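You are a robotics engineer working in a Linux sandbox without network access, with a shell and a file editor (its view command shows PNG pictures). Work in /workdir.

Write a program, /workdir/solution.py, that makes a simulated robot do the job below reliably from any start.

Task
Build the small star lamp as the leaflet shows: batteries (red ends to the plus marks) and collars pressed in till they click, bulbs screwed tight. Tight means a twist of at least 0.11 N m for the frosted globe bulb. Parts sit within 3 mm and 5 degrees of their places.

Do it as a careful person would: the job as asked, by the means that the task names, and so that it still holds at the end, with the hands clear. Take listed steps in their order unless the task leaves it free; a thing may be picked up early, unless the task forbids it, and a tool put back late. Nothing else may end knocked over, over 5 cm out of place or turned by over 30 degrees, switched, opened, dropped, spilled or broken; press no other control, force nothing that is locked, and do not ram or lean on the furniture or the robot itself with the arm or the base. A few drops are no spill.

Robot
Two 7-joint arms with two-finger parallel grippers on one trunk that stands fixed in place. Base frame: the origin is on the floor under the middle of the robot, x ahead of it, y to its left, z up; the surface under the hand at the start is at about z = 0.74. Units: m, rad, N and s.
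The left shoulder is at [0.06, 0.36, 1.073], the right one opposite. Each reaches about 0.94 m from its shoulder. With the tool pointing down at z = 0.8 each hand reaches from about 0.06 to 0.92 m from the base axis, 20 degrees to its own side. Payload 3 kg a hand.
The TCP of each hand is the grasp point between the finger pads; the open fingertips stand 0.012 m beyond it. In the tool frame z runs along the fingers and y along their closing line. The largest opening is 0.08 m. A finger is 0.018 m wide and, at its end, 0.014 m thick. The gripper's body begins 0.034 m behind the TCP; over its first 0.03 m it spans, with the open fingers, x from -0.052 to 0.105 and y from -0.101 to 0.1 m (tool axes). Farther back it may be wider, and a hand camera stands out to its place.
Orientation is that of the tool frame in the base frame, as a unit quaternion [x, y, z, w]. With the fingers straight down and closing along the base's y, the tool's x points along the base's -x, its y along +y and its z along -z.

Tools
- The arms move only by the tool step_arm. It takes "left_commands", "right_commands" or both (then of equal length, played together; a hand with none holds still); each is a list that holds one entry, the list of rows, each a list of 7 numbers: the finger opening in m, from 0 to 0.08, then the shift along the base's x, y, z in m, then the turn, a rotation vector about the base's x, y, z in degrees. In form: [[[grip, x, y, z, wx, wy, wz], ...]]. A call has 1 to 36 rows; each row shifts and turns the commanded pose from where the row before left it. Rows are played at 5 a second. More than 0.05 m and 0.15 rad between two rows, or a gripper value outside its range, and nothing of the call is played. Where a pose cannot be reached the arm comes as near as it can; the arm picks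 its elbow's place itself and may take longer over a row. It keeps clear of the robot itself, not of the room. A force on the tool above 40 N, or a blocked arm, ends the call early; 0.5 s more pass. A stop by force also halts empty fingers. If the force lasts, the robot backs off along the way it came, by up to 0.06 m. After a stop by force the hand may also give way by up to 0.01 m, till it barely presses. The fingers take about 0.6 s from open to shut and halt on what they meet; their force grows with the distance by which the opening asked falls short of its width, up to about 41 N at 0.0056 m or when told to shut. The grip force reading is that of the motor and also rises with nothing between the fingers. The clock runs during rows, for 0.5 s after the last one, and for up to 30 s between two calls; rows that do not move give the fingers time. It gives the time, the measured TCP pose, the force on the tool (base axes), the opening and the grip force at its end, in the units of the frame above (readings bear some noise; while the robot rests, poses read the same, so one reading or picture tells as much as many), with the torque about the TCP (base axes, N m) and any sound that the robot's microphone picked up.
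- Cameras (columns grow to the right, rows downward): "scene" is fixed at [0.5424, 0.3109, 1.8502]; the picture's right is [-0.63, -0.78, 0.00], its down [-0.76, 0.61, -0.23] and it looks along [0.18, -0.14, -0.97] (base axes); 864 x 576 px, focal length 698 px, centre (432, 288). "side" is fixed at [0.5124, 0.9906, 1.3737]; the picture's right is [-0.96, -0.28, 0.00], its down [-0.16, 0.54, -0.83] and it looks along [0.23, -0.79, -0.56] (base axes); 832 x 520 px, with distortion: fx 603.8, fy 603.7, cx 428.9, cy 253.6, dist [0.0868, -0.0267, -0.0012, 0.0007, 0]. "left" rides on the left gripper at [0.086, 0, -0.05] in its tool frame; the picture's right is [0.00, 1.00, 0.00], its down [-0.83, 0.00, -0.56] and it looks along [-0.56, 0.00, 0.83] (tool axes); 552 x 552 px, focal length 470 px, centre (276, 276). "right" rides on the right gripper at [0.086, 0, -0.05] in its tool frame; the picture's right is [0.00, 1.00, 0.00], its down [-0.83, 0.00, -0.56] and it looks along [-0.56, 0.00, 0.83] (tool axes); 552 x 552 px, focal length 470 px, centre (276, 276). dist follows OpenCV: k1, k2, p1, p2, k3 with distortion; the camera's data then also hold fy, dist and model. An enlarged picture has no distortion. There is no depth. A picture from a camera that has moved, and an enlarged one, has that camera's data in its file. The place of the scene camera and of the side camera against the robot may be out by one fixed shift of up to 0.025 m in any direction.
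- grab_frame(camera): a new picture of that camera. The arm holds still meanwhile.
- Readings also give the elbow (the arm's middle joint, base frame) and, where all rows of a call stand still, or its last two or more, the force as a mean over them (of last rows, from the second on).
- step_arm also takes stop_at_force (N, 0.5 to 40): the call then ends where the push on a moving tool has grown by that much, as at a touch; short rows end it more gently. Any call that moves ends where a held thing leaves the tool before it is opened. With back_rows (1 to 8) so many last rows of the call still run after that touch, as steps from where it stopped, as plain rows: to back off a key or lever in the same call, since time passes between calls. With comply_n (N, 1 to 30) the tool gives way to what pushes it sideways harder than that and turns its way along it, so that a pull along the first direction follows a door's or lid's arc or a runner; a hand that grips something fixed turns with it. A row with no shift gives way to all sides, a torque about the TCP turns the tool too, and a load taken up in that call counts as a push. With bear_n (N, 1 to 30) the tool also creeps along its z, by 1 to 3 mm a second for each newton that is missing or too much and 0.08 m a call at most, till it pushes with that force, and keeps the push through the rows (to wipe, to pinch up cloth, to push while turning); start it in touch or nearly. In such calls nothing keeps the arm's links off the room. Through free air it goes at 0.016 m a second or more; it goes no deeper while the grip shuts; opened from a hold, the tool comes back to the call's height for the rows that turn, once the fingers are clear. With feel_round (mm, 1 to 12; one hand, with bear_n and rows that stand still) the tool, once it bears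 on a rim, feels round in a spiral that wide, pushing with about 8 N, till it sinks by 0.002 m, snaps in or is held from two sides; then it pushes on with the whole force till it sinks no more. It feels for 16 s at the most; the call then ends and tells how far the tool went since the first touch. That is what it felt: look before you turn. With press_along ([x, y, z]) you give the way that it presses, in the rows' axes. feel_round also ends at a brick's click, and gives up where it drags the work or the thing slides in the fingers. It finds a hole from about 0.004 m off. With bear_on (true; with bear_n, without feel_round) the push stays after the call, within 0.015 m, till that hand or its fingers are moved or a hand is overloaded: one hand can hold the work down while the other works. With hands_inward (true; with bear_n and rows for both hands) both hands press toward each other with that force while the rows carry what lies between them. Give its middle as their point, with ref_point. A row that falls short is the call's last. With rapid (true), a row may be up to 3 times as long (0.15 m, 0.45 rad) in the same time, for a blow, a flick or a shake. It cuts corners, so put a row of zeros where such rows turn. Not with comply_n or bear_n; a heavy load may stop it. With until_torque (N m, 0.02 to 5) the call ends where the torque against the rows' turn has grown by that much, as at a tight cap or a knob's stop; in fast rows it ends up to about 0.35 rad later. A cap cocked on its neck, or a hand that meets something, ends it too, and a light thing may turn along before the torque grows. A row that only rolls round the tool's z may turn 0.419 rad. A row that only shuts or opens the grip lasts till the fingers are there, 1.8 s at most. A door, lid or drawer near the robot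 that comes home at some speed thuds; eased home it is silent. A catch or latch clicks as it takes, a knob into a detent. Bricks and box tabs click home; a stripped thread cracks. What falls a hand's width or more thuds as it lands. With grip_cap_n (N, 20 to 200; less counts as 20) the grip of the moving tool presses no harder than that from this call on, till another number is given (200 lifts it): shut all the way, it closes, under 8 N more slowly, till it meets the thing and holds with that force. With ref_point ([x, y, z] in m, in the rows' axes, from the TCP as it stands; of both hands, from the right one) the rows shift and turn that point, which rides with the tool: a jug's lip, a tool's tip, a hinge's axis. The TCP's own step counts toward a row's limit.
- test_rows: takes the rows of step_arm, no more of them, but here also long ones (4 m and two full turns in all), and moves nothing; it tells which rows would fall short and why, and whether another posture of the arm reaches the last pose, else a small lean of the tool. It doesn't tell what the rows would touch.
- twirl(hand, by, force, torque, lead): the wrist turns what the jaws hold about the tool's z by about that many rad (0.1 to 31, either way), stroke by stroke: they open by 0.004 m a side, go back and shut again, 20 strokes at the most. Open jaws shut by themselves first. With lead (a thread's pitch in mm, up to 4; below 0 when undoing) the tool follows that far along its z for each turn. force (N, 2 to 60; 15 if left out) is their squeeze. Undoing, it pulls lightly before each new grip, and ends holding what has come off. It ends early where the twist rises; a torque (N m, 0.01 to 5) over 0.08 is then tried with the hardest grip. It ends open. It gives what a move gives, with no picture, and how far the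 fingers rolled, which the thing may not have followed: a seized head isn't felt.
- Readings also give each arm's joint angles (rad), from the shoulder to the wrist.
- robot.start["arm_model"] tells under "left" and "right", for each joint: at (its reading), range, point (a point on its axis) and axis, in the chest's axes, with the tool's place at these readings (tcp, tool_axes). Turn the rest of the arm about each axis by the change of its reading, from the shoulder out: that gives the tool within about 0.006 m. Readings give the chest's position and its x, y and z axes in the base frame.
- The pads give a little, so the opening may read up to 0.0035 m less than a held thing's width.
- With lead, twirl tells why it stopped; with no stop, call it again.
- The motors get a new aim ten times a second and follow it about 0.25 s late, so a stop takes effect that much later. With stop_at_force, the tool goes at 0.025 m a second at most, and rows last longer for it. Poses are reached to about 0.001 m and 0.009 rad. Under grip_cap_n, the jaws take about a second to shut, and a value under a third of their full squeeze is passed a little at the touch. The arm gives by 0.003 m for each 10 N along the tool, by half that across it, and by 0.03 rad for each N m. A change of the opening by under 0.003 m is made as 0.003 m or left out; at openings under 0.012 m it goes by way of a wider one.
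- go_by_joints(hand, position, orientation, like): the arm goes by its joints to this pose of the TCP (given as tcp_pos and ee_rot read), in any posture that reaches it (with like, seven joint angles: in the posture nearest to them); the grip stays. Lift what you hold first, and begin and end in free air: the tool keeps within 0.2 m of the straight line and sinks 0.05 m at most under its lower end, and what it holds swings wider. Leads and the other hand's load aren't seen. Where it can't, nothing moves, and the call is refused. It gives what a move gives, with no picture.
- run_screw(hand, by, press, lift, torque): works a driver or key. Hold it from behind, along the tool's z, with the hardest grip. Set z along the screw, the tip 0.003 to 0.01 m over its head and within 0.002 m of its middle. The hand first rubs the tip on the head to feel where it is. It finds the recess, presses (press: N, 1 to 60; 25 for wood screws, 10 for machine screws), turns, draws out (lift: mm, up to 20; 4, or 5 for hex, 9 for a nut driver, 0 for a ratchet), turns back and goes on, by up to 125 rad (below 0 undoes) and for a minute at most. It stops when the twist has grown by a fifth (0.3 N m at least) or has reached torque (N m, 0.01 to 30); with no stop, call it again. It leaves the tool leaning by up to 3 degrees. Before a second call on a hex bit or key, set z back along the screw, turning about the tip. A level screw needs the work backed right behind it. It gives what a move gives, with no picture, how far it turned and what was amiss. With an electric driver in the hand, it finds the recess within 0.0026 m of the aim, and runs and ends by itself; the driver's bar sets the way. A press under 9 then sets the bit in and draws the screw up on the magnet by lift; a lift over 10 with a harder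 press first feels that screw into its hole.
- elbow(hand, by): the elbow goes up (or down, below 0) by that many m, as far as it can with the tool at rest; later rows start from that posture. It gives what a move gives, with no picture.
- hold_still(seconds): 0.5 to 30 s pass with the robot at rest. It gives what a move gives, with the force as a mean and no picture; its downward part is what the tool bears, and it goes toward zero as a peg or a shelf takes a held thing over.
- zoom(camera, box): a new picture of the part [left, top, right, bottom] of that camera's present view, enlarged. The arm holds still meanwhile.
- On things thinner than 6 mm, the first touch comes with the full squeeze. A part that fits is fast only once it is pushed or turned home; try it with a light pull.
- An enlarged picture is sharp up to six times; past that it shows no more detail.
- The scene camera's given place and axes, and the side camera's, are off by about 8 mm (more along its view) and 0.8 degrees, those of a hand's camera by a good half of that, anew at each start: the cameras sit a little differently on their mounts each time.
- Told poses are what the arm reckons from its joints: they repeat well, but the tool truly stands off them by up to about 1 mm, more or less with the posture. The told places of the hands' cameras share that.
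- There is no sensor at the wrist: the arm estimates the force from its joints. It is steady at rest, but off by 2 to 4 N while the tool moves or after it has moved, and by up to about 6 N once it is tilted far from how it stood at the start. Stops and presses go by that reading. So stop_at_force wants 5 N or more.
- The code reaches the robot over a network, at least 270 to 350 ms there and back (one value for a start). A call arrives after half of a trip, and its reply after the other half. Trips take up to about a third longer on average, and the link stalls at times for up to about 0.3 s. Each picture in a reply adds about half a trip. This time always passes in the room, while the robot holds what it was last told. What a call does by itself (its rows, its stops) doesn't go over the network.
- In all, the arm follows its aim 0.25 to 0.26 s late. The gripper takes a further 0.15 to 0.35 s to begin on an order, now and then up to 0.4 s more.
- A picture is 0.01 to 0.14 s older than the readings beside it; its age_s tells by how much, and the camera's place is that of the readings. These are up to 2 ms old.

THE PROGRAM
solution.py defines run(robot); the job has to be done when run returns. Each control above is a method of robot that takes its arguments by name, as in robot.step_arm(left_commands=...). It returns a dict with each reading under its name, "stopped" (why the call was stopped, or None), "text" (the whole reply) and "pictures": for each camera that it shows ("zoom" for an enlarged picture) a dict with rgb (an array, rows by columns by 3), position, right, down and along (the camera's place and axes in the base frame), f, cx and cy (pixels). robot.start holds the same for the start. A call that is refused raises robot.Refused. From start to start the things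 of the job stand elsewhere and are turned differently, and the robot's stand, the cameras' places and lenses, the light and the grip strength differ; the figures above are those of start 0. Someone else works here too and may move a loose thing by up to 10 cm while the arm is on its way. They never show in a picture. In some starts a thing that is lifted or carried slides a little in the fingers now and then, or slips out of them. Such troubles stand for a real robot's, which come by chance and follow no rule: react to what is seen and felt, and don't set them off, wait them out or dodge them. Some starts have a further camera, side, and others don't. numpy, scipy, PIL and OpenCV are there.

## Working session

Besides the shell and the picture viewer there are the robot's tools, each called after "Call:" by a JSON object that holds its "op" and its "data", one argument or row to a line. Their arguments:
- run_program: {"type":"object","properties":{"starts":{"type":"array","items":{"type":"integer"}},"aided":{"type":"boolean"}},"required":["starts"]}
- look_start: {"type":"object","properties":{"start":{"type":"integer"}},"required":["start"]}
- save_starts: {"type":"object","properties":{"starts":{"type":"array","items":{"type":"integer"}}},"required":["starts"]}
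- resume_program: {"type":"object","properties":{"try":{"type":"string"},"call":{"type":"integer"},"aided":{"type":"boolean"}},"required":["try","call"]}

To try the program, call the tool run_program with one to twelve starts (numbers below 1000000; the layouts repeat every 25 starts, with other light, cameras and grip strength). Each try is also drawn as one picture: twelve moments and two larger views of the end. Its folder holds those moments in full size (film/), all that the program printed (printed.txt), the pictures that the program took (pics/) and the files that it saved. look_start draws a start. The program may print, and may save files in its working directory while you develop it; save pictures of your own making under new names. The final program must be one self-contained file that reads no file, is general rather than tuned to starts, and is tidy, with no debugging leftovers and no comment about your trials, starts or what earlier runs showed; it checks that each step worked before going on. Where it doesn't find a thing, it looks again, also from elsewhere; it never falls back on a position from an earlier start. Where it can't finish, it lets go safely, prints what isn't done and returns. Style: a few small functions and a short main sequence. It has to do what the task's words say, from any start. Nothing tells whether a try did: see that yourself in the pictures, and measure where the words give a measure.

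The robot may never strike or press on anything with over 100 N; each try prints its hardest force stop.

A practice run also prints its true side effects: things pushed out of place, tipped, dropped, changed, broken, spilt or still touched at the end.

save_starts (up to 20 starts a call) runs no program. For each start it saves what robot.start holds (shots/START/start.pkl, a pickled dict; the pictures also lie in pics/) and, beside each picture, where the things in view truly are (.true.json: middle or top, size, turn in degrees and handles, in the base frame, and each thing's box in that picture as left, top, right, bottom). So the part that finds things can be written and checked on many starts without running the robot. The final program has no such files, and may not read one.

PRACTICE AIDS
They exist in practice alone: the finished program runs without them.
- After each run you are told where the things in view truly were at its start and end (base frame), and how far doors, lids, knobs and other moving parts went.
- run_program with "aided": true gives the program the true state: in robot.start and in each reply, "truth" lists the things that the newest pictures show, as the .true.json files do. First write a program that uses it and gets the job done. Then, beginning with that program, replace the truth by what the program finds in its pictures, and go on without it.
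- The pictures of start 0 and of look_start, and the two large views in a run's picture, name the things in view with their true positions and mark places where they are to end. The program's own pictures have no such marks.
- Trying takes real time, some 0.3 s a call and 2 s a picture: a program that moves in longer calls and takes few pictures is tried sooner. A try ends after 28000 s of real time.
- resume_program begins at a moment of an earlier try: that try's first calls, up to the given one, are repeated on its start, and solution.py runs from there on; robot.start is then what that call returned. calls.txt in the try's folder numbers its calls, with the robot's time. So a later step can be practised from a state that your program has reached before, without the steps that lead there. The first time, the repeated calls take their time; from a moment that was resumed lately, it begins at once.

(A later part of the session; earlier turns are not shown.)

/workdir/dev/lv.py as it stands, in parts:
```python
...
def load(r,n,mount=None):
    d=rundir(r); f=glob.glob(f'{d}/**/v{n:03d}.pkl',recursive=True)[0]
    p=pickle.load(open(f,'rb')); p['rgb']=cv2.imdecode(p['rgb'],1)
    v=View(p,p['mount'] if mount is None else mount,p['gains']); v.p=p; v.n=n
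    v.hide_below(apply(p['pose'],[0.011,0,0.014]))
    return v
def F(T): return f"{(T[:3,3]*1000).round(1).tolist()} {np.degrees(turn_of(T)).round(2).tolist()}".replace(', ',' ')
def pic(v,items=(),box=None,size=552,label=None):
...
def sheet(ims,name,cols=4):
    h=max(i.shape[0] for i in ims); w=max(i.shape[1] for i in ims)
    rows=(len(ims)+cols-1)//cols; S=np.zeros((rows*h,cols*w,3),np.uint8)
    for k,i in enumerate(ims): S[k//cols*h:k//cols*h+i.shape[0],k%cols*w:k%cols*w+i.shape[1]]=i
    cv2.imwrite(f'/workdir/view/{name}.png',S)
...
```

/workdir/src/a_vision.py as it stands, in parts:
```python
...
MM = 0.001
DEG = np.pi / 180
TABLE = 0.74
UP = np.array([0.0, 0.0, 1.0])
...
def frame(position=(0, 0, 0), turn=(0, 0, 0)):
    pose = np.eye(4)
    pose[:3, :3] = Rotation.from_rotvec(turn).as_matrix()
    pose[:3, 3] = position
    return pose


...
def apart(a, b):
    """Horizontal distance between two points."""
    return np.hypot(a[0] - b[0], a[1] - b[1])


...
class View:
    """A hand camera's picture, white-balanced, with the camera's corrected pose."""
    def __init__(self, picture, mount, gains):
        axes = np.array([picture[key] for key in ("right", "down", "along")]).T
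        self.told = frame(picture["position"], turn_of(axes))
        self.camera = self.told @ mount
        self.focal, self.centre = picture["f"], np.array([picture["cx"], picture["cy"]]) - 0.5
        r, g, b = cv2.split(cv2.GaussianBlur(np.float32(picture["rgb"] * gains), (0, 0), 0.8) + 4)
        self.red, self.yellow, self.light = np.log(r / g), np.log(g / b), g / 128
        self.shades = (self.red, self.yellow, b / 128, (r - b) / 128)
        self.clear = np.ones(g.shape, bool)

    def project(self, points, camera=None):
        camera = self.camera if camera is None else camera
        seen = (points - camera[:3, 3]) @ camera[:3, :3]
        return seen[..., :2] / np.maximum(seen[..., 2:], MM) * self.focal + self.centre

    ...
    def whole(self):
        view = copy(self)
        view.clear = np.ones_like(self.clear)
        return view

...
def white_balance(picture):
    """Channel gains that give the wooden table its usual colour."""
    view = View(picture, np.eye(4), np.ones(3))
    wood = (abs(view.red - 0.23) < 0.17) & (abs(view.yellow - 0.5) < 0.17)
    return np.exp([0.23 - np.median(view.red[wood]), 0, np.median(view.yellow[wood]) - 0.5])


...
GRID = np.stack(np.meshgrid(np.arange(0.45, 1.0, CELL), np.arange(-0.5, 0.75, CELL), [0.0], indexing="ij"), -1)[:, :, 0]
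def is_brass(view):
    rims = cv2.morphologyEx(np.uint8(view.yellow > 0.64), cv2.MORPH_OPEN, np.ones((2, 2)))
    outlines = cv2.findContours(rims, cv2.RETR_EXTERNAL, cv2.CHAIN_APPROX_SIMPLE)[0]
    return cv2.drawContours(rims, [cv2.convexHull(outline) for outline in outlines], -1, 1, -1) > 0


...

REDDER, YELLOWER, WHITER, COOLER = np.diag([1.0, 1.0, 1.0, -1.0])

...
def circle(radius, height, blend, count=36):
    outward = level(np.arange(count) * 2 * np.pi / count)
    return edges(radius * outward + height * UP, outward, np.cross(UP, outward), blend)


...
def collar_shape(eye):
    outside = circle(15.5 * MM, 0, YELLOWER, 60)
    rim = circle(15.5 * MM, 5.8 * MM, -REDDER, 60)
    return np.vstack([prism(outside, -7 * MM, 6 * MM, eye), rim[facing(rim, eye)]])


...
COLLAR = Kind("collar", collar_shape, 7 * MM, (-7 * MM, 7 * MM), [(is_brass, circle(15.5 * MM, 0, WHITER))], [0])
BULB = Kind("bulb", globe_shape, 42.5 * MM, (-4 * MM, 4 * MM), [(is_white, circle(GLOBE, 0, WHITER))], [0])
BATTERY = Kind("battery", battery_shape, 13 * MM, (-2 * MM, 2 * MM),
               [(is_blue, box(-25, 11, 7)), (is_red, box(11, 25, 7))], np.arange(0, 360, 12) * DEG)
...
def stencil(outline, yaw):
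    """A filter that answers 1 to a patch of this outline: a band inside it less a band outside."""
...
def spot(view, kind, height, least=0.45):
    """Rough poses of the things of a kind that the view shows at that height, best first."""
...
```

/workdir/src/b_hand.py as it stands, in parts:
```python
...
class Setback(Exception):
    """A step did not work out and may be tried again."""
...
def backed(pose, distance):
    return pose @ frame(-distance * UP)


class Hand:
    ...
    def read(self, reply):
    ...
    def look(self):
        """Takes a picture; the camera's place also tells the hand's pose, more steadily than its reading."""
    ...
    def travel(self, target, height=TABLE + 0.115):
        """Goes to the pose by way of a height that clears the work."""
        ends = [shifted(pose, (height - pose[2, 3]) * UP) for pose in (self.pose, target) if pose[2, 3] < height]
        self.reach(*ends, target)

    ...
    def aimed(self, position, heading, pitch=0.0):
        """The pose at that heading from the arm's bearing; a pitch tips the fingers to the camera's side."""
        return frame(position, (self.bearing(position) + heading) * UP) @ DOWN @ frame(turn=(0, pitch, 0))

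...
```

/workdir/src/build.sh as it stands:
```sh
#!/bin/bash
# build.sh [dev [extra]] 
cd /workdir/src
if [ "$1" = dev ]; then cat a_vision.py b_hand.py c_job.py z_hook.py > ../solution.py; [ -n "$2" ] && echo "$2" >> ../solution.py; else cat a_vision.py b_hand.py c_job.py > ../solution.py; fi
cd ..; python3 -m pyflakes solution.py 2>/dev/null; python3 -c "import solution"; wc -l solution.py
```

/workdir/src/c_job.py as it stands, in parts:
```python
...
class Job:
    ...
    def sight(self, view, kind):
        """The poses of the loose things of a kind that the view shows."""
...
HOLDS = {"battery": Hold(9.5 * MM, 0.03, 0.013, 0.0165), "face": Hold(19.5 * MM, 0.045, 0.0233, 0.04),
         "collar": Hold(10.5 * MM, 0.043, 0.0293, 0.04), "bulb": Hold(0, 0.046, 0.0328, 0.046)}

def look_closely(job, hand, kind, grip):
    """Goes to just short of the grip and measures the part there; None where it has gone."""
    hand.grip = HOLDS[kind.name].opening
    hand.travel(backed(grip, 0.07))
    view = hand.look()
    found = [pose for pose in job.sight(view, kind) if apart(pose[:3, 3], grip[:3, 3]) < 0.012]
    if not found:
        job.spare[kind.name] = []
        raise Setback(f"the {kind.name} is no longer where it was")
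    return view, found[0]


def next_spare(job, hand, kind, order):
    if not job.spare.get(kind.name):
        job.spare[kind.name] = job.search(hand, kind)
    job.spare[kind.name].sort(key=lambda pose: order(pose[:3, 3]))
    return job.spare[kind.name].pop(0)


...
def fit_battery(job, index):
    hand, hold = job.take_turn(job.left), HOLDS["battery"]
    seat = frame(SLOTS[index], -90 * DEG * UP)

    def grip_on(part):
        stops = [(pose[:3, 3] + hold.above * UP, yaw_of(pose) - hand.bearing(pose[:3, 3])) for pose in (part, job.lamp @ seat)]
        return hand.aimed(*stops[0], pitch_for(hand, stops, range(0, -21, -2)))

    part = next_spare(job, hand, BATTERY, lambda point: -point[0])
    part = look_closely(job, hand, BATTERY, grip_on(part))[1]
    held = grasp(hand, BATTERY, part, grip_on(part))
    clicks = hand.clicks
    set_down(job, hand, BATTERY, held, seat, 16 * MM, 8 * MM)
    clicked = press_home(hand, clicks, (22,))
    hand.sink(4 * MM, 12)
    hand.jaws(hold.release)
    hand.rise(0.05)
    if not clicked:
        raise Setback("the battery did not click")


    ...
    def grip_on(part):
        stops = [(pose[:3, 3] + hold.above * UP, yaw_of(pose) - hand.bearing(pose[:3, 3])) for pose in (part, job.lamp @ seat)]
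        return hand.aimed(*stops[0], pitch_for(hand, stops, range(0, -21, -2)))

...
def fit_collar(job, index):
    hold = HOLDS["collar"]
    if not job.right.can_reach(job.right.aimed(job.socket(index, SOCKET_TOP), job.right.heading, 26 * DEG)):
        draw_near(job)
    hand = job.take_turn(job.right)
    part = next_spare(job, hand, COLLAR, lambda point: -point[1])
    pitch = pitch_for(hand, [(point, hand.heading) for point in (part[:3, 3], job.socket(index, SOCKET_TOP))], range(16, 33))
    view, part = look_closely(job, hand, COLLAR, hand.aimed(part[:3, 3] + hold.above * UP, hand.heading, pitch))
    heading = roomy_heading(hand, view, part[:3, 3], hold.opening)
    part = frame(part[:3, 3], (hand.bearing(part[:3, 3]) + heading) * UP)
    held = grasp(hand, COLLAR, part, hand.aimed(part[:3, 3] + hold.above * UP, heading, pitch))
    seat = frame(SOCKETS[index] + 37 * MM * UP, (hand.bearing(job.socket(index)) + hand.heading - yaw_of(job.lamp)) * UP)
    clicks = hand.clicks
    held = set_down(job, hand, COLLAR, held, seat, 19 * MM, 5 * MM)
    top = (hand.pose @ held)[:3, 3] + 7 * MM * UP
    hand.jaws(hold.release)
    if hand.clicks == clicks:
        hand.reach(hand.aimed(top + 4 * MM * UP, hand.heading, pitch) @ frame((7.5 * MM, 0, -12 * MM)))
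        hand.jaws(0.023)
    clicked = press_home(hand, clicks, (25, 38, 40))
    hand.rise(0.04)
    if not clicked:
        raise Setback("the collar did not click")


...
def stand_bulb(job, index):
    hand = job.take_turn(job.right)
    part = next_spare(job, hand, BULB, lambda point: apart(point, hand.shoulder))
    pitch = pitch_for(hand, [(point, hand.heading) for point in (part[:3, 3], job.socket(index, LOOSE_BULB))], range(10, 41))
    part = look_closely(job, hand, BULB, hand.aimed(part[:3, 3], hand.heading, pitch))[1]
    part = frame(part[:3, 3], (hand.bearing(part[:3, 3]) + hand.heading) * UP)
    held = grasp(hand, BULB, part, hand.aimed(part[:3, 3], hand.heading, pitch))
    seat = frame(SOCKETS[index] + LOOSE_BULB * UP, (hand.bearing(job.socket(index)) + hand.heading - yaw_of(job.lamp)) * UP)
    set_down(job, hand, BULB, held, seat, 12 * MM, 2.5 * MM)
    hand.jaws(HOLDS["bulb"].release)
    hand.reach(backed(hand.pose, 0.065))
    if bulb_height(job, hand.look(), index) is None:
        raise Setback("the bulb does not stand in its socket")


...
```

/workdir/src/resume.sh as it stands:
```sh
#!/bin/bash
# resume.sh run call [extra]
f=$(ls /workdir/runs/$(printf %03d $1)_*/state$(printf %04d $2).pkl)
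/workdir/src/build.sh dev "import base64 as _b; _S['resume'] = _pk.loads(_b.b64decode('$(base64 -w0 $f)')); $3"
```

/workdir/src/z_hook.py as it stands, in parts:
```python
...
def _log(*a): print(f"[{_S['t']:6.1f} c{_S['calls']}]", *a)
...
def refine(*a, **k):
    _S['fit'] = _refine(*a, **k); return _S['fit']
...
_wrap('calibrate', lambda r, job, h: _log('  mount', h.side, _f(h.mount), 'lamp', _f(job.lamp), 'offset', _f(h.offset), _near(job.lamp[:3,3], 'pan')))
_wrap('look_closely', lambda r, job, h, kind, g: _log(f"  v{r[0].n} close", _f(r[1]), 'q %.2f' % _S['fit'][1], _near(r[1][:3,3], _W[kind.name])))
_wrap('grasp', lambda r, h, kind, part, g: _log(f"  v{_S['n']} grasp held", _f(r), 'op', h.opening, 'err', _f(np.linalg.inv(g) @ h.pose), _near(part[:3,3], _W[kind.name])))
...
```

```bash
cd /workdir; head -24 runs/016_start0/printed.txt | cut -c1-260; ls runs/016_start0/state*; cd dev; python3 lv.py 16 400 4 13 14 15 16 21 22 23 24
```

```text
wall start 18:15:45
[   0.0 c26] == find_pan [] wall 87
[   0.0 c26] == fit_battery [0] wall 87
[   0.0 c26] == fit_battery [1] wall 87
[  43.8 c28]   v9 sight battery [[598.7, -39.8, 753.0]]
[  43.8 c28]   v9 close [598.7 -39.8 753.0] [-0.0 -0.0 -91.8] q 0.79 truth [0.598, -0.039, 0.753] yaw -92.0 tilt 9
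[  49.1 c32]   v10 grasp held [0.5 -0.0 10.6] [-0.6 179.9 -0.4] op 0.013 err [-0.5 0.1 -1.1] [0.2 0.1 -0.4] truth [0.599, -0.04, 0.753] yaw -92.0 tilt 8
[  52.5 c34]   v11 hold change [0.0 0.2 1.8] [0.0 0.0 0.0] q 0.42 at [747.5 151.2 813.4] truth [0.747, 0.152, 0.812] yaw -95.0 tilt 8
[  52.5 c34]   v11 lamp [762.0 149.3 740.4] [0.0 0.0 -5.8] q 0.99
[  54.4 c36]   v12 hold change [0.0 -0.0 0.0] [0.0 0.0 0.0] q 0.44 at [748.  150.  771.2] truth [0.748, 0.151, 0.77] yaw -96.0 tilt 8
[  58.2 c38]      l {'stop_at_force': 10} [0.7472, 0.1501, 0.7699] f [-0.8, -0.5, 0.4] tq 0.14 op 0.013 stopped in row 7 (left hand): the force on the tool changed   
[  58.2 c38]   set down off [-0.2 0.1 6.2] [0.1 -0.1 -0.0]
[  60.4 c39]      l {'stop_at_force': 22} [0.7473, 0.1502, 0.7653] f [-0.4, 0.1, 3.5] tq -0.03 op 0.013 stopped in row 7 (left hand): the force on the tool changed  snap 
[  61.6 c40]      l {'stop_at_force': 12} [0.7473, 0.1502, 0.7653] f [-1.1, -0.5, 9.1] tq -0.04 op 0.013   
[  65.0 c42] == calibrate [] wall 152
[  78.6 c47]   v13 sight pan [[766.1, 149.6, 735.4]]
[  83.8 c50]   v14 sight pan [[763.1, 149.2, 734.7]]
[  87.9 c52]   v15 sight pan [[762.5, 150.6, 734.4]]
[  87.9 c52]   calib res [[0.1, 0.7, 0.4, -0.5, -0.7, -0.1], [-0.9, -0.7, 0.0, -0.9, 0.1, 0.1], [0.8, -0.0, -0.5, -0.3, -1.0, -0.0], [-0.3, 0.5, -1.0, -0.7, -0.3, 0.4]]
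[  87.9 c52]   mount right [-1.1 1.9 -4.1] [-0.3 -0.1 0.1] lamp [763.5 149.4 740.0] [0.0 0.0 -6.1] offset [-0.2 -0.0 0.1] [0.0 -0.0 -0.1] truth [0.776, 0.148, 0.762] yaw -96.0 tilt 0
[  87.9 c52] == lay_face [] wall 183
[  91.7 c55]   v16 lamp [763.7 149.4 738.9] [0.0 0.0 -6.1] q 0.99
[  95.0 c57]   v17 sight face [[752.7, 479.6, 739.9]]
[  98.2 c59]   v18 sight face [[752.5, 480.4, 740.1]]
runs/016_start0/state0042.pkl
runs/016_start0/state0052.pkl
runs/016_start0/state0073.pkl
```

View /workdir/view/v.png

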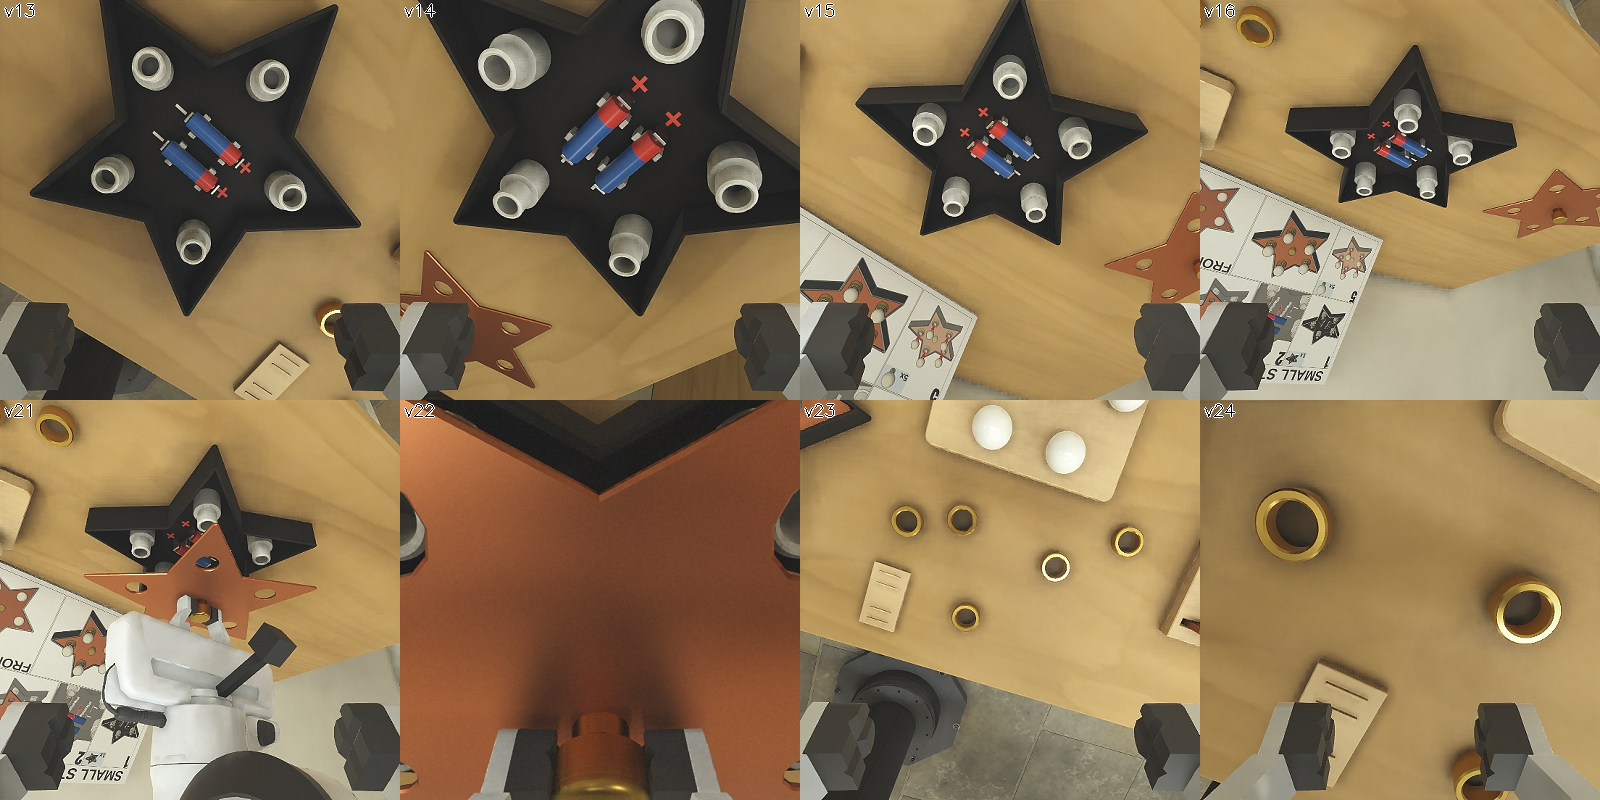

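```bash
cd /workdir/dev; cat > t5.py <<'E'
from lv import *
ims=[]
for n in (23,24):
    v=load(16,n)
    G=spot(v,COLLAR,TABLE+COLLAR.rest,0.2); out=[]
    k=COLLAR
    plan=np.minimum(*[v.plan(is_brass(v),TABLE+k.rest+z) for z in k.heights]); sc=cv2.filter2D(plan,-1,stencil(k.patches[0][1],0),borderType=cv2.BORDER_CONSTANT)
    for g in G:
        c=np.unravel_index(np.linalg.norm(GRID[...,:2]-g[:2,3],axis=2).argmin(),sc.shape)
        p,q=refine(v,collar_shape,g,(10,10,0,0,0,0)); print(n,F(g),round(sc[c],2),F(p),round(q,2)); out.append((collar_shape,p))
    ims.append(pic(v,out)); ims.append(cv2.cvtColor(np.uint8(np.clip(v.yellow-0.3,0,1)*255),8)); ims[-1][is_brass(v),2]=255
sheet(ims,'v',4)
E
python3 t5.py
```

```text
23 [727.5 -100.0 747.0] [0.0 0.0 0.0] 0.99 [727.8 -98.2 747.0] [0.0 0.0 0.0] 0.82
23 [707.5 -45.0 747.0] [0.0 0.0 0.0] 0.98 [708.5 -44.2 747.0] [0.0 0.0 0.0] 0.92
23 [627.5 -132.5 747.0] [0.0 0.0 0.0] 0.96 [627.3 -131.7 747.0] [0.0 0.0 0.0] 0.98
23 [760.0 -272.5 747.0] [0.0 0.0 0.0] 0.86 [759.5 -270.9 747.0] [0.0 0.0 0.0] 0.93
24 [717.5 15.0 747.0] [0.0 0.0 0.0] 0.95 [716.2 14.3 747.0] [0.0 0.0 0.0] 0.46
24 [727.5 -100.0 747.0] [0.0 0.0 0.0] 0.52 [726.9 -99.4 747.0] [0.0 0.0 0.0] 0.62
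```

View /workdir/view/v.png

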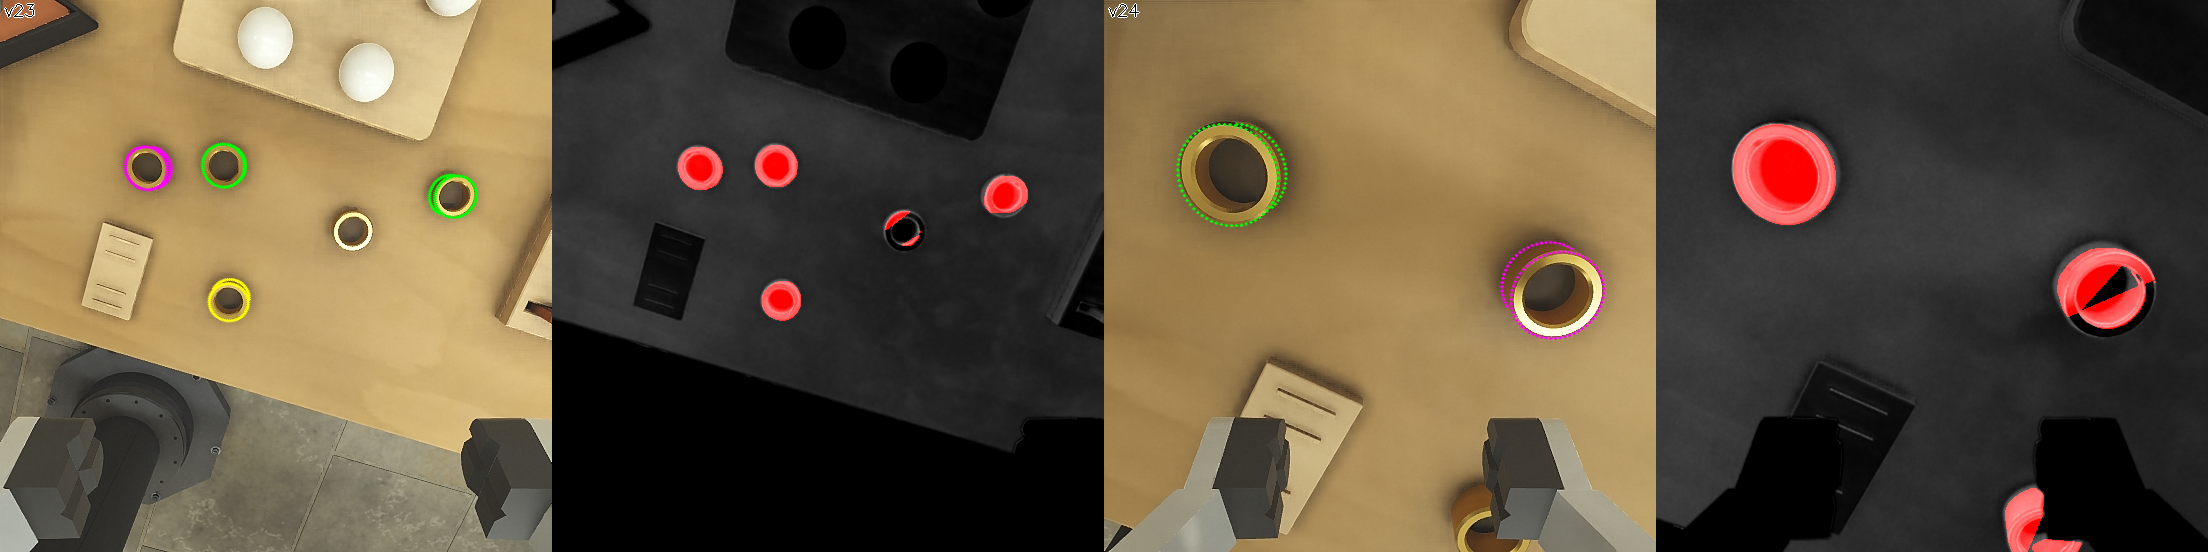

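```bash
cd /workdir/dev; cat > t5.py <<'E'
from lv import *
v=load(16,23); print(v.p['rgb'][230,328:344].tolist()); print(v.yellow[230,328:344].round(2))
v=load(16,24); print(v.p['rgb'][315:345:2,460].tolist());print(v.yellow[315:345:2,460].round(2))
print(v.p['rgb'][295,490:505].tolist()); print(v.yellow[295,490:505].round(2))
for s in range(25):
    d=pickle.load(open(f'../shots/{s}/start.pkl','rb')); o=[]
    for k in('left','right'):
        p=d['pictures'][k]; w=View(p,np.eye(4),white_balance(p)); wood=(abs(w.red-.23)<.08)&(abs(w.yellow-.5)<.08)
        g=p['rgb'][...,1]; o.append((np.percentile(g[wood],[50,99.5]).astype(int).tolist(), int((g>243).sum())))
    print(s,o,end=' | ')
ims=[pic(load(16,23),(),(320,198,384,262),400),pic(load(16,24),(),(385,225,515,355),400),pic(load(16,24),(),(60,110,190,240),400)]
sheet(ims,'v',3)
E
python3 t5.py
```

```text
[[137, 111, 71], [137, 110, 71], [145, 115, 76], [123, 89, 49], [122, 89, 46], [98, 73, 23], [255, 255, 211], [255, 255, 202], [255, 255, 206], [255, 255, 228], [88, 72, 34], [104, 84, 56], [105, 87, 64], [106, 88, 66], [106, 89, 67], [105, 88, 67]]
[0.46 0.45 0.47 0.57 0.67 0.51 0.29 0.25 0.23 0.23 0.36 0.44 0.35 0.31
 0.3  0.3 ]
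[[103, 63, 30], [107, 64, 31], [109, 65, 31], [110, 67, 27], [169, 132, 68], [156, 123, 52], [255, 255, 215], [255, 255, 229], [254, 255, 228], [255, 255, 225], [118, 93, 45], [165, 136, 89], [168, 140, 93], [170, 142, 94], [172, 144, 95]]
[0.69 0.7  0.72 0.91 0.79 0.81 0.26 0.15 0.15 0.16 0.38 0.44 0.43 0.43
 0.43]
[[255, 247, 190], [250, 243, 188], [251, 243, 189], [250, 241, 187], [248, 240, 186], [248, 240, 184], [255, 246, 186], [255, 255, 195], [114, 85, 29], [167, 135, 86], [168, 138, 92], [163, 134, 89], [163, 134, 89], [163, 134, 89], [164, 135, 90]]
[0.29 0.29 0.28 0.29 0.29 0.3  0.31 0.36 0.53 0.52 0.45 0.43 0.43 0.43
 0.43]
0 [([136, 152], 57), ([129, 157], 10)] | 1 [([111, 128], 0), ([128, 152], 0)] | 2 [([133, 148], 3), ([110, 137], 0)] | 3 [([122, 141], 11), ([117, 138], 7)] | 4 [([127, 142], 0), ([126, 148], 7)] | 5 [([114, 136], 0), ([114, 137], 0)] | 6 [([115, 131], 0), ([114, 128], 0)] | 7 [([120, 144], 0), ([151, 184], 1469)] | 8 [([102, 117], 0), ([127, 165], 0)] | 9 [([133, 145], 0), ([124, 161], 1)] | 10 [([145, 164], 404), ([121, 145], 4)] | 11 [([107, 124], 0), ([112, 142], 0)] | 12 [([118, 132], 0), ([136, 164], 2)] | 13 [([113, 130], 3), ([115, 138], 0)] | 14 [([116, 136], 0), ([132, 160], 13)] | 15 [([139, 160], 83), ([113, 127], 0)] | 16 [([153, 176], 475), ([136, 164], 14)] | 17 [([112, 125], 0), ([113, 133], 0)] | 18 [([112, 124], 0), ([116, 147], 7)] | 19 [([136, 158], 98), ([135, 160], 0)] | 20 [([158, 183], 888), ([138, 154], 0)] | 21 [([135, 153], 95), ([101, 118], 0)] | 22 [([127, 139], 0), ([113, 129], 0)] | 23 [([124, 136], 0), ([120, 144], 0)] | 24 [([107, 126], 0), ([127, 155], 0)] | 
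```

View /workdir/view/v.png

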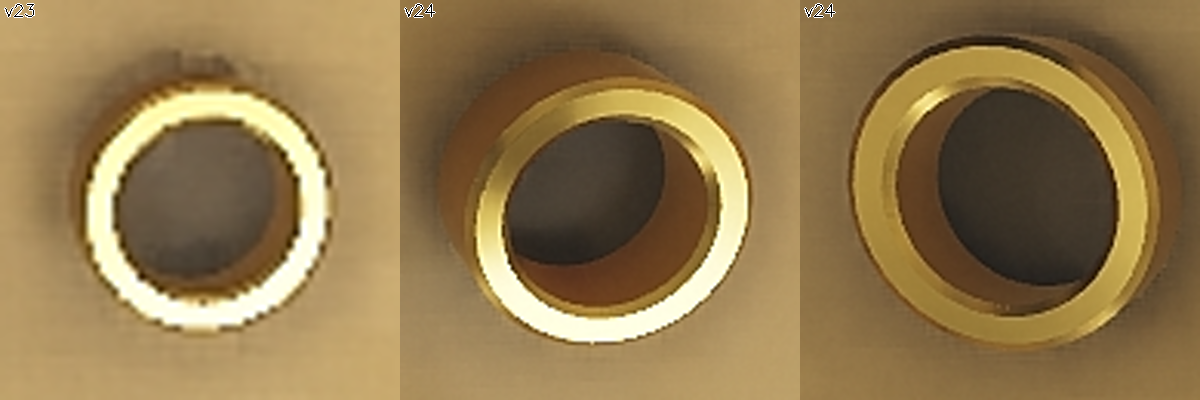

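```bash
cd /workdir; python3 - <<'E'
s=open('src/a_vision.py').read()
s=s.replace('''        self.shades = (self.red, self.yellow, b / 128, (r - b) / 128)''','''        self.brassy = self.yellow + 0.6 * np.clip((g - 200) / 50, 0, 1)
        self.shades = (self.red, self.yellow, self.brassy, b / 128, (r - b) / 128)''')
s=s.replace("np.uint8(view.yellow > 0.64)","np.uint8(view.brassy > 0.64)")
s=s.replace("REDDER, YELLOWER, WHITER, COOLER = np.diag([1.0, 1.0, 1.0, -1.0])","REDDER, YELLOWER, BRASSIER, WHITER, COOLER = np.diag([1.0, 1.0, 1.0, 1.0, -1.0])")
s=s.replace("outside = circle(15.5 * MM, 0, YELLOWER, 60)","outside = circle(15.5 * MM, 0, BRASSIER, 60)")
open('src/a_vision.py','w').write(s)
s=open('src/c_job.py').read()
a=s.index('def look_closely'); b=s.index('def next_spare')
s=s[:a]+'''def look_closely(job, hand, kind, part, grip_on):
    """Goes to just short of the grip on the part, till two looks agree on where it lies."""
    hand.grip = HOLDS[kind.name].opening
    for _ in range(4):
        hand.travel(backed(grip_on(part), 0.07))
        view, expected = hand.look(), part[:3, 3]
        part = min(job.sight(view, kind), key=lambda pose: apart(pose[:3, 3], expected), default=None)
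        if part is not None and apart(part[:3, 3], expected) < 4 * MM:
            return view, part
        job.spare[kind.name] = []
        if part is None:
            break
    raise Setback(f"the {kind.name} is no longer where it was")


'''+s[b:]
s=s.replace("look_closely(job, hand, BATTERY, grip_on(part))","look_closely(job, hand, BATTERY, part, grip_on)")
s=s.replace("look_closely(job, hand, COLLAR, hand.aimed(part[:3, 3] + hold.above * UP, hand.heading, pitch))","look_closely(job, hand, COLLAR, part, lambda part: hand.aimed(part[:3, 3] + hold.above * UP, hand.heading, pitch))")
s=s.replace("look_closely(job, hand, BULB, hand.aimed(part[:3, 3], hand.heading, pitch))","look_closely(job, hand, BULB, part, lambda part: hand.aimed(part[:3, 3], hand.heading, pitch))")
open('src/c_job.py','w').write(s)
s=open('src/z_hook.py').read()
s=s.replace("lambda r, job, h, kind, g: _log(f\"  v{r[0].n} close\"","lambda r, job, h, kind, *g: _log(f\"  v{r[0].n} close\"")
open('src/z_hook.py','w').write(s)
E
cd dev; cat > t5.py <<'E'
from lv import *
for r,n in ((16,23),(16,24),(13,4),(13,8)):
    v=load(r,n)
    for g in spot(v,COLLAR,TABLE+COLLAR.rest,0.45):
        p,q=refine(v,collar_shape,g,(10,10,0,0,0,0)); print(n,F(p),round(q,2))
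E
python3 t5.py; cd ..; src/resume.sh 16 73 "_S['stop']='tighten_bulb'; _S['maxfail']=2"
```

```text
23 [727.8 -98.2 747.0] [0.0 0.0 0.0] 0.82
23 [708.5 -44.2 747.0] [0.0 0.0 0.0] 0.92
23 [627.3 -131.7 747.0] [0.0 0.0 0.0] 0.98
23 [759.7 -270.8 747.0] [0.0 0.0 0.0] 0.81
23 [710.7 -207.4 747.0] [0.0 0.0 0.0] 0.57
23 [815.9 -104.4 747.0] [0.0 0.0 0.0] 0.36
23 [818.7 -180.2 747.0] [0.0 0.0 0.0] 0.5
24 [716.2 14.3 747.0] [0.0 0.0 0.0] 0.46
24 [727.2 -99.1 747.0] [0.0 0.0 0.0] 0.68
4 [709.5 -46.2 747.0] [0.0 0.0 0.0] 0.94
4 [728.4 -100.0 747.0] [0.0 0.0 0.0] 0.89
4 [712.2 -208.7 747.0] [0.0 0.0 0.0] 0.9
4 [628.4 -133.9 747.0] [0.0 0.0 0.0] 0.9
8 [709.4 -45.7 747.0] [0.0 0.0 0.0] 0.86
8 [728.7 -100.7 747.0] [0.0 0.0 0.0] 0.61
995 solution.py
```

Call:
{"op": "resume_program", "data": {
  "try": "016_start0",
  "call": 73,
  "aided": true
}}

```text
start 0: the program ran to its end; ended at 192 s after 53 calls; force stops 0; side effects: none; picture: runs/017_start0/film.png
truly, at the start (base frame, m): black star pan middle [0.774, 0.147, 0.762], turned -96.0 degrees; copper star face middle [0.763, 0.485, 0.753], turned -68.0 degrees; blue battery middle [0.598, -0.039, 0.753], turned -92.0 degrees; blue battery middle [0.639, -0.041, 0.753], turned -91.0 degrees; brass collar middle [0.708, -0.045, 0.747], turned -114.0 degrees; brass collar middle [0.727, -0.098, 0.747], turned -84.0 degrees; brass collar middle [0.711, -0.206, 0.747], turned -89.0 degrees; brass collar middle [0.628, -0.132, 0.747], turned -114.0 degrees; brass collar middle [0.76, -0.269, 0.747], turned -68.0 degrees; frosted globe bulb middle [0.876, -0.069, 0.773], turned -89.0 degrees; frosted globe bulb middle [0.877, -0.137, 0.773], turned -89.0 degrees; frosted globe bulb middle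 [0.878, -0.205, 0.773], turned -89.0 degrees; frosted globe bulb middle [0.812, -0.104, 0.773], turned -89.0 degrees; frosted globe bulb middle [0.813, -0.172, 0.773], turned -89.0 degrees; gingerbread fence middle [0.699, -0.397, 0.77], turned -90.0 degrees; flat-topped fir biscuit middle [0.749, -0.402, 0.785], turned -90.0 degrees
truly, at the end (base frame, m): black star pan middle [0.775, 0.148, 0.762], turned -96.0 degrees; copper star face middle [0.775, 0.148, 0.78], turned -96.0 degrees; blue battery middle [0.748, 0.151, 0.756], turned -95.0 degrees; blue battery middle [0.777, 0.148, 0.756], turned -96.0 degrees; brass collar middle [0.699, 0.113, 0.786], turned -117.0 degrees; brass collar middle [0.727, -0.098, 0.747], turned -84.0 degrees; brass collar middle [0.711, -0.206, 0.747], turned -89.0 degrees; brass collar middle [0.628, -0.132, 0.747], turned -114.0 degrees; frosted globe bulb middle [0.876, -0.069, 0.773], turned -89.0 degrees; frosted globe bulb middle [0.877, -0.137, 0.773], turned -89.0 degrees; frosted globe bulb middle [0.878, -0.205, 0.773], turned -89.0 degrees; frosted globe bulb middle [0.812, -0.104, 0.773], turned -89.0 degrees; frosted globe bulb middle [0.813, -0.172, 0.773], turned -89.0 degrees; battery rest middle [0.62, -0.04, 0.744], turned -92.0 degrees; bulb stand middle [0.845, -0.138, 0.75], turned -89.0 degrees; gingerbread fence middle [0.699, -0.397, 0.77], turned -90.0 degrees
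n the tool changed  
[ 171.9 c111]   v33 hold change [-0.0 0.4 -2.8] [0.0 0.0 0.0] q 0.37 at [691.5 106.1 832.3] truth [0.691, 0.106, 0.834] yaw -117.0 tilt 6
[ 171.9 c111]   v33 lamp [763.6 149.5 740.4] [0.0 0.0 -6.1] q 1.00
[ 173.6 c113]   v34 hold change [-0.0 -0.1 -0.1] [0.0 -0.0 -0.0] q 0.42 at [699.  111.9 795.7] truth [0.699, 0.112, 0.797] yaw -117.0 tilt 6
[ 177.7 c115]      r {'stop_at_force': 10} [0.6989, 0.1119, 0.7933] f [0.3, 0.0, 0.6] tq 0.18 op 0.0299 stopped in row 8 (right hand): the force on the tool changed  
[ 180.2 c118]   v35 hold change [0.0 0.0 0.0] [-0.0 -0.0 -0.0] q 0.33 at [690.7 105.8 834.5] truth [0.69, 0.106, 0.836] yaw -117.0 tilt 6
[ 180.2 c118]   v35 lamp [763.5 149.2 740.2] [0.0 0.0 -6.1] q 1.00
[ 182.0 c120]   v36 hold change [0.0 -0.0 0.1] [0.0 0.0 0.0] q 0.38 at [698.9 112.5 796.3] truth [0.699, 0.113, 0.798] yaw -117.0 tilt 6
[ 186.2 c122]      r {'stop_at_force': 10} [0.699, 0.1116, 0.7936] f [-0.6, 0.0, 1.3] tq 0.15 op 0.0299 stopped in row 8 (right hand): the force on the tool changed  
[ 187.3 c123] !!!! setback the collar won't go into its place
fit_collar: the collar won't go into its place
[ 191.3 c126]   v37 sight collar []
[ 191.3 c126] !!!! setback the collar is no longer where it was
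Traceback (most recent call last):
  File "solution.py", line 992, in run
    try: _run(_Robot(robot))
         ~~~~^^^^^^^^^^^^^^^
  File "solution.py", line 904, in run
    attempt(job, fit_collar, index)
    ~~~~~~~^^^^^^^^^^^^^^^^^^^^^^^^
  File "solution.py", line 977, in attempt
    r = _attempt(job, step, *a)
  File "solution.py", line 885, in attempt
    return step(job, *arguments)
  File "solution.py", line 783, in fit_collar
    view, part = look_closely(job, hand, COLLAR, part, lambda part: hand.aimed(part[:3, 3] + hold.above * UP, hand.heading, pitch))
                 ~~~~~~~~~~~~^^^^^^^^^^^^^^^^^^^^^^^^^^^^^^^^^^^^^^^^^^^^^^^^^^^^^^^^^^^^^^^^^^^^^^^^^^^^^^^^^^^^^^^^^^^^^^^^^^^^^^
  File "solution.py", line 949, in g
    r = f(*a, **k); after(r, *a, **k); return r
  File "solution.py", line 602, in look_closely
    raise Setback(f"the {kind.name} is no longer where it was")
          ~~~~~~~^^^^^^^^^^^^^^^^^^^^^^^^^^^^^^^^^^^^^^^^^^^^^^
  File "solution.py", line 969, in _sb2
    if _S['fails'] > _S.get('maxfail', 99): raise RuntimeError('dev: too many setbacks')
                                            ^^^^^^^^^^^^^^^^^^^^^^^^^^^^^^^^^^^^^^^^^^^^
RuntimeError: dev: too many setbacks

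[ 191.3 c126] end wall 305
```

```bash
cd /workdir; grep -n "" runs/017_start0/printed.txt | sed -n 7,24p | cut -c1-250; cd dev; python3 lv.py 17 400 4 24 25 26 27 28 29 30 32
```

```text
7:[   0.0 c73] == fit_collar [3] wall 172
8:[ 128.9 c78]   v23 sight collar [[727.7, -98.4, 747.0], [708.3, -44.4, 747.0], [626.8, -131.9, 747.0], [759.3, -271.3, 747.0], [710.7, -208.0, 747.0]]
9:[ 132.1 c80]   v24 sight collar [[726.9, -99.1, 747.0]]
10:[ 135.6 c83]   v25 sight collar []
11:[ 135.6 c83] !!!! setback the collar is no longer where it was
12:fit_collar: the collar is no longer where it was
13:[ 138.2 c85]   v26 sight collar [[726.9, -99.0, 747.0], [720.4, 33.3, 747.0], [626.9, -132.1, 747.0], [759.2, -271.1, 747.0], [710.2, -207.5, 747.0]]
14:[ 144.7 c89]   v27 sight collar [[719.6, 32.5, 747.0]]
15:[ 144.7 c89]   v27 close [719.6 32.5 747.0] [0.0 0.0 0.0] q 0.80 truth [0.72, 0.033, 0.747] yaw -112.0 tilt 0
16:[ 149.9 c93]   v28 grasp held [-3.1 0.9 9.1] [-0.1 164.2 -0.1] op 0.0299 err [0.2 -0.9 1.0] [0.1 -0.2 -0.0] truth [0.719, 0.033, 0.747] yaw -113.0 tilt 0
17:[ 155.7 c97]   v29 hold change [-0.0 -0.8 0.5] [-0.0 0.0 0.0] q 0.67 at [691.1 106.3 834.7] truth [0.691, 0.107, 0.834] yaw -117.0 tilt 0
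18:[ 155.7 c97]   v29 lamp [763.8 149.3 740.3] [0.0 0.0 -6.1] q 1.00
19:[ 157.7 c99]   v30 hold change [0.0 0.0 0.1] [0.0 -0.0 0.0] q 0.55 at [698.8 111.7 796.2] truth [0.699, 0.112, 0.796] yaw -117.0 tilt 0
20:[ 161.6 c101]      r {'stop_at_force': 10} [0.6993, 0.1117, 0.7913] f [-0.1, 0.1, -0.2] tq 0.16 op 0.0299 stopped in row 7 (right hand): the force on the tool changed  
21:[ 163.9 c104]   v31 hold change [0.0 -0.1 0.9] [-0.0 -0.0 -0.0] q 0.55 at [690.8 106.7 835.8] truth [0.691, 0.107, 0.835] yaw -117.0 tilt 4
22:[ 163.9 c104]   v31 lamp [763.7 149.4 740.1] [0.0 0.0 -6.1] q 1.00
23:[ 165.8 c106]   v32 hold change [-0.0 -0.1 0.1] [-0.0 -0.0 -0.0] q 0.52 at [699.8 112.5 796.7] truth [0.7, 0.113, 0.795] yaw -117.0 tilt 4
24:[ 169.7 c108]      r {'stop_at_force': 10} [0.6993, 0.112, 0.7935] f [0.2, 2.3, 0.2] tq 0.07 op 0.0299 stopped in row 7 (right hand): the force on the tool changed  
```

View /workdir/view/v.png

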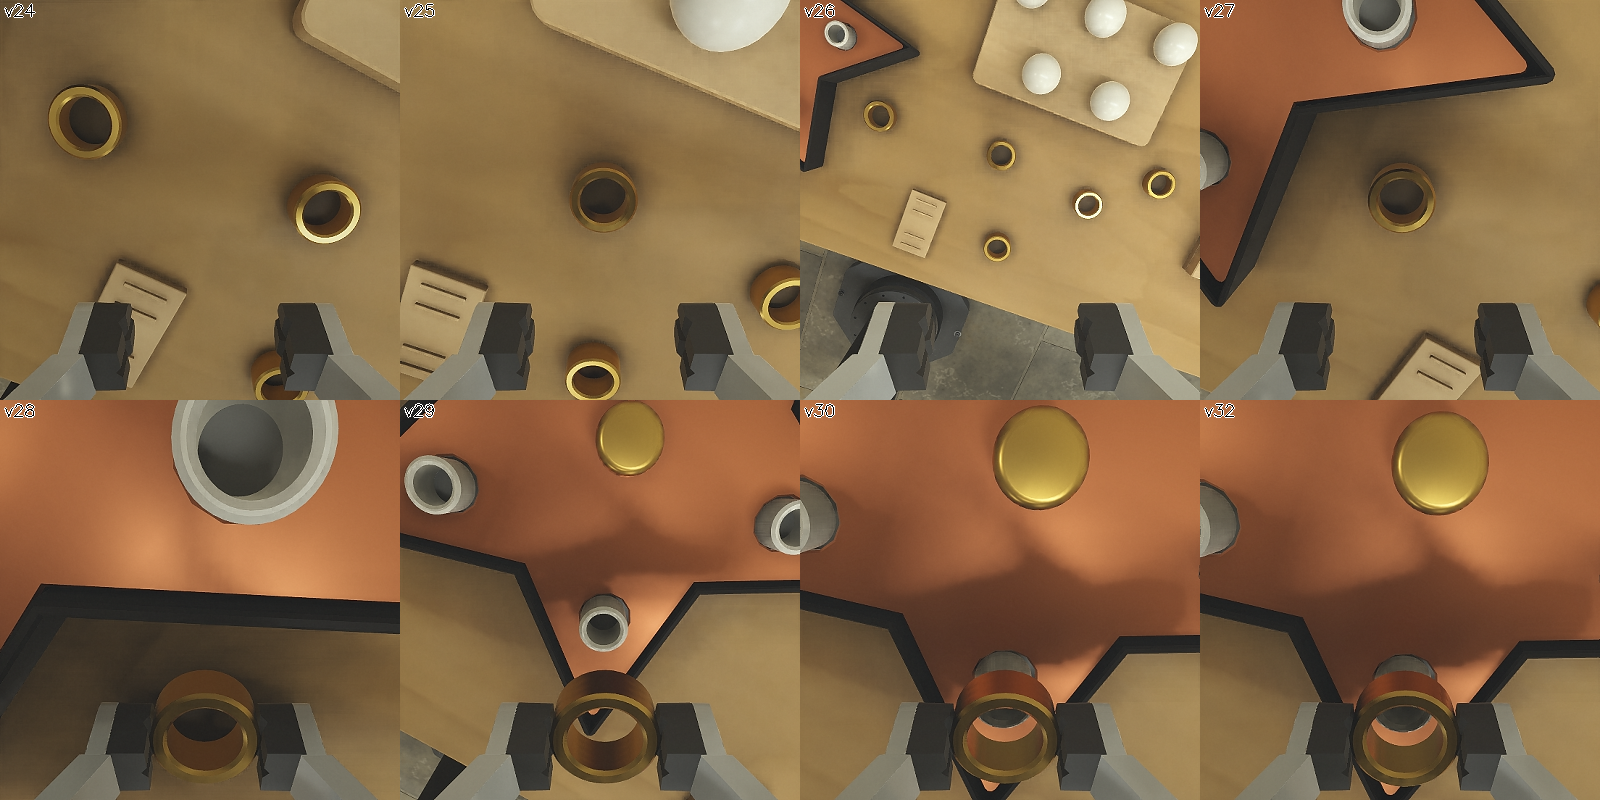

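```bash
cd /workdir/dev; cat > t5.py <<'E'
from lv import *
ims=[]
for r,n in ((17,25),(17,27),(17,24),(17,29)):
    v=load(r,n); out=[]
    G=spot(v,COLLAR,TABLE+COLLAR.rest,0.2) if n!=29 else [v.p['pose']@frame((-0.0031,0,0.0091),(0,164.2*DEG,0))]
    for g in G:
        p,q=refine(v if n!=29 else v.whole(),collar_shape,g,(10,10,0,0,0,0)); print(n,F(g),F(p),round(q,2)); out.append((collar_shape,p))
    c=v.project(out[-1 if n==24 else 0][1][:3,3]).astype(int); h=70 if n!=29 else 90; c[1]=min(c[1],552-h); b=(c[0]-h,c[1]-h,c[0]+h,c[1]+h)
    cr=lambda a: cv2.cvtColor(cv2.resize(np.uint8(np.clip(a,0,1)*255)[b[1]:b[3],b[0]:b[2]],(400,400),interpolation=cv2.INTER_CUBIC),8)
    ims+= [pic(v,out,b,400),cr(v.brassy-0.2),cr(v.red*1.5),cr(v.light*0.7)]
sheet(ims,'v',4)
E
python3 t5.py
```

```text
Traceback (most recent call last):
  File "/workdir/dev/t5.py", line 8, in <module>
    c=v.project(out[-1 if n==24 else 0][1][:3,3]).astype(int); h=70 if n!=29 else 90; c[1]=min(c[1],552-h); b=(c[0]-h,c[1]-h,c[0]+h,c[1]+h)
                ~~~^^^^^^^^^^^^^^^^^^^^
IndexError: list index out of range
```

View /workdir/view/v.png

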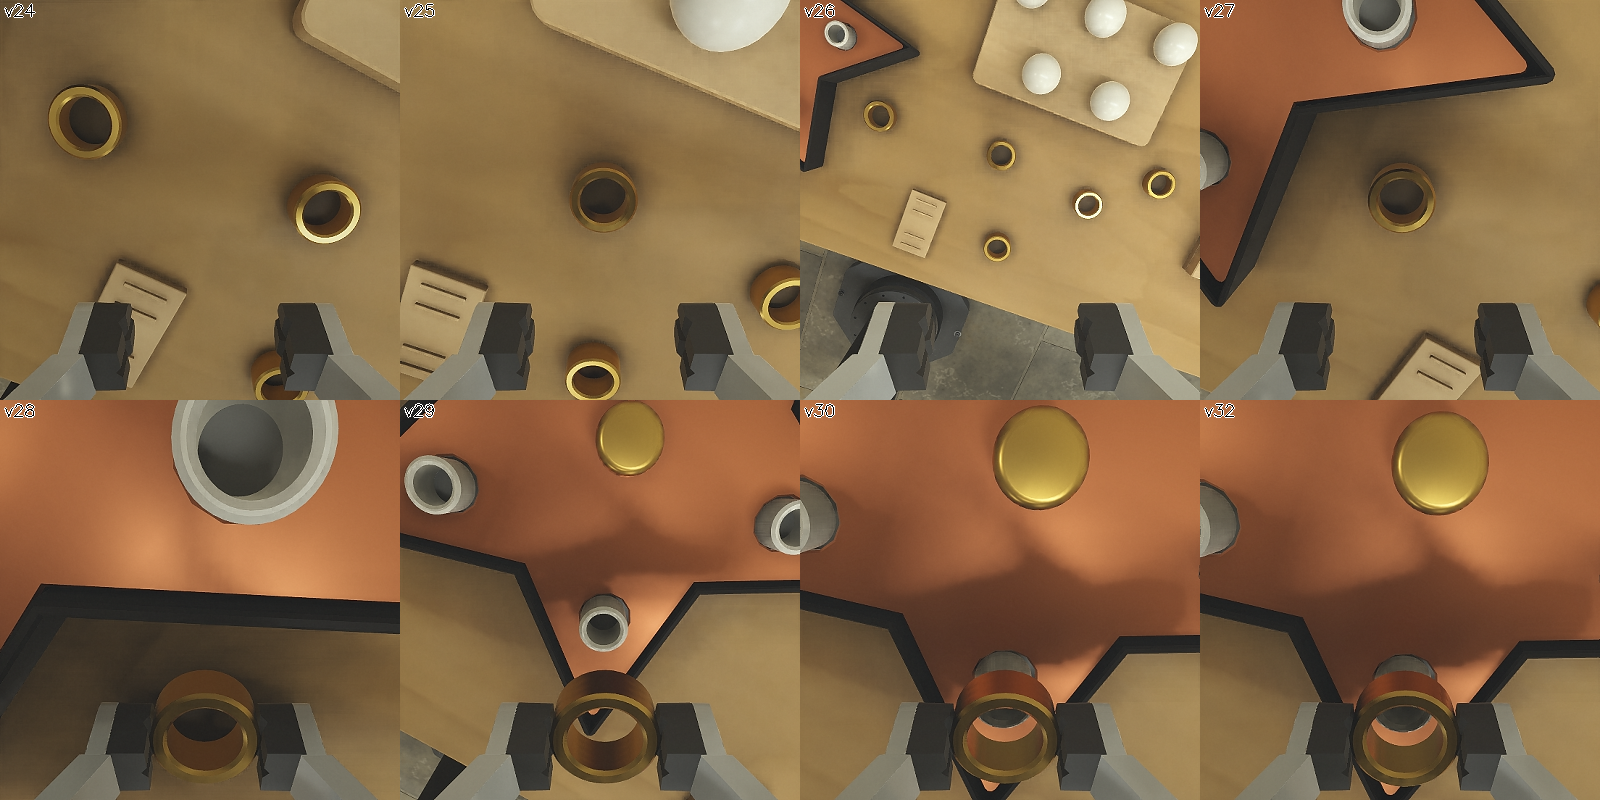

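```bash
cd /workdir/dev; cat > t5.py <<'E'
from lv import *
ims=[]
for r,n in ((17,25),(17,27),(17,29)):
    v=load(r,n)
    cr=lambda a: cv2.cvtColor(cv2.resize(np.uint8(np.clip(a,0,1)*255),(400,400),interpolation=cv2.INTER_AREA),8)
    m=cr(v.brassy-0.2); m[cv2.resize(np.uint8(v.brassy>0.64),(400,400))>0,2]=255
    ims+= [pic(v,(),None,400),m,cr(v.red*1.5),cr(is_brass(v)*1.0)]
    print(v.p['gains'], np.median(v.yellow[50:350]), np.median(v.red[50:350]))
sheet(ims,'v',4)
E
python3 t5.py
```

```text
[1.02852328 1.         0.96510641] 0.48716056 0.23844196
[1.02852328 1.         0.96510641] 0.46070334 0.23689142
[1.02852328 1.         0.96510641] 0.44836485 0.49529284
```

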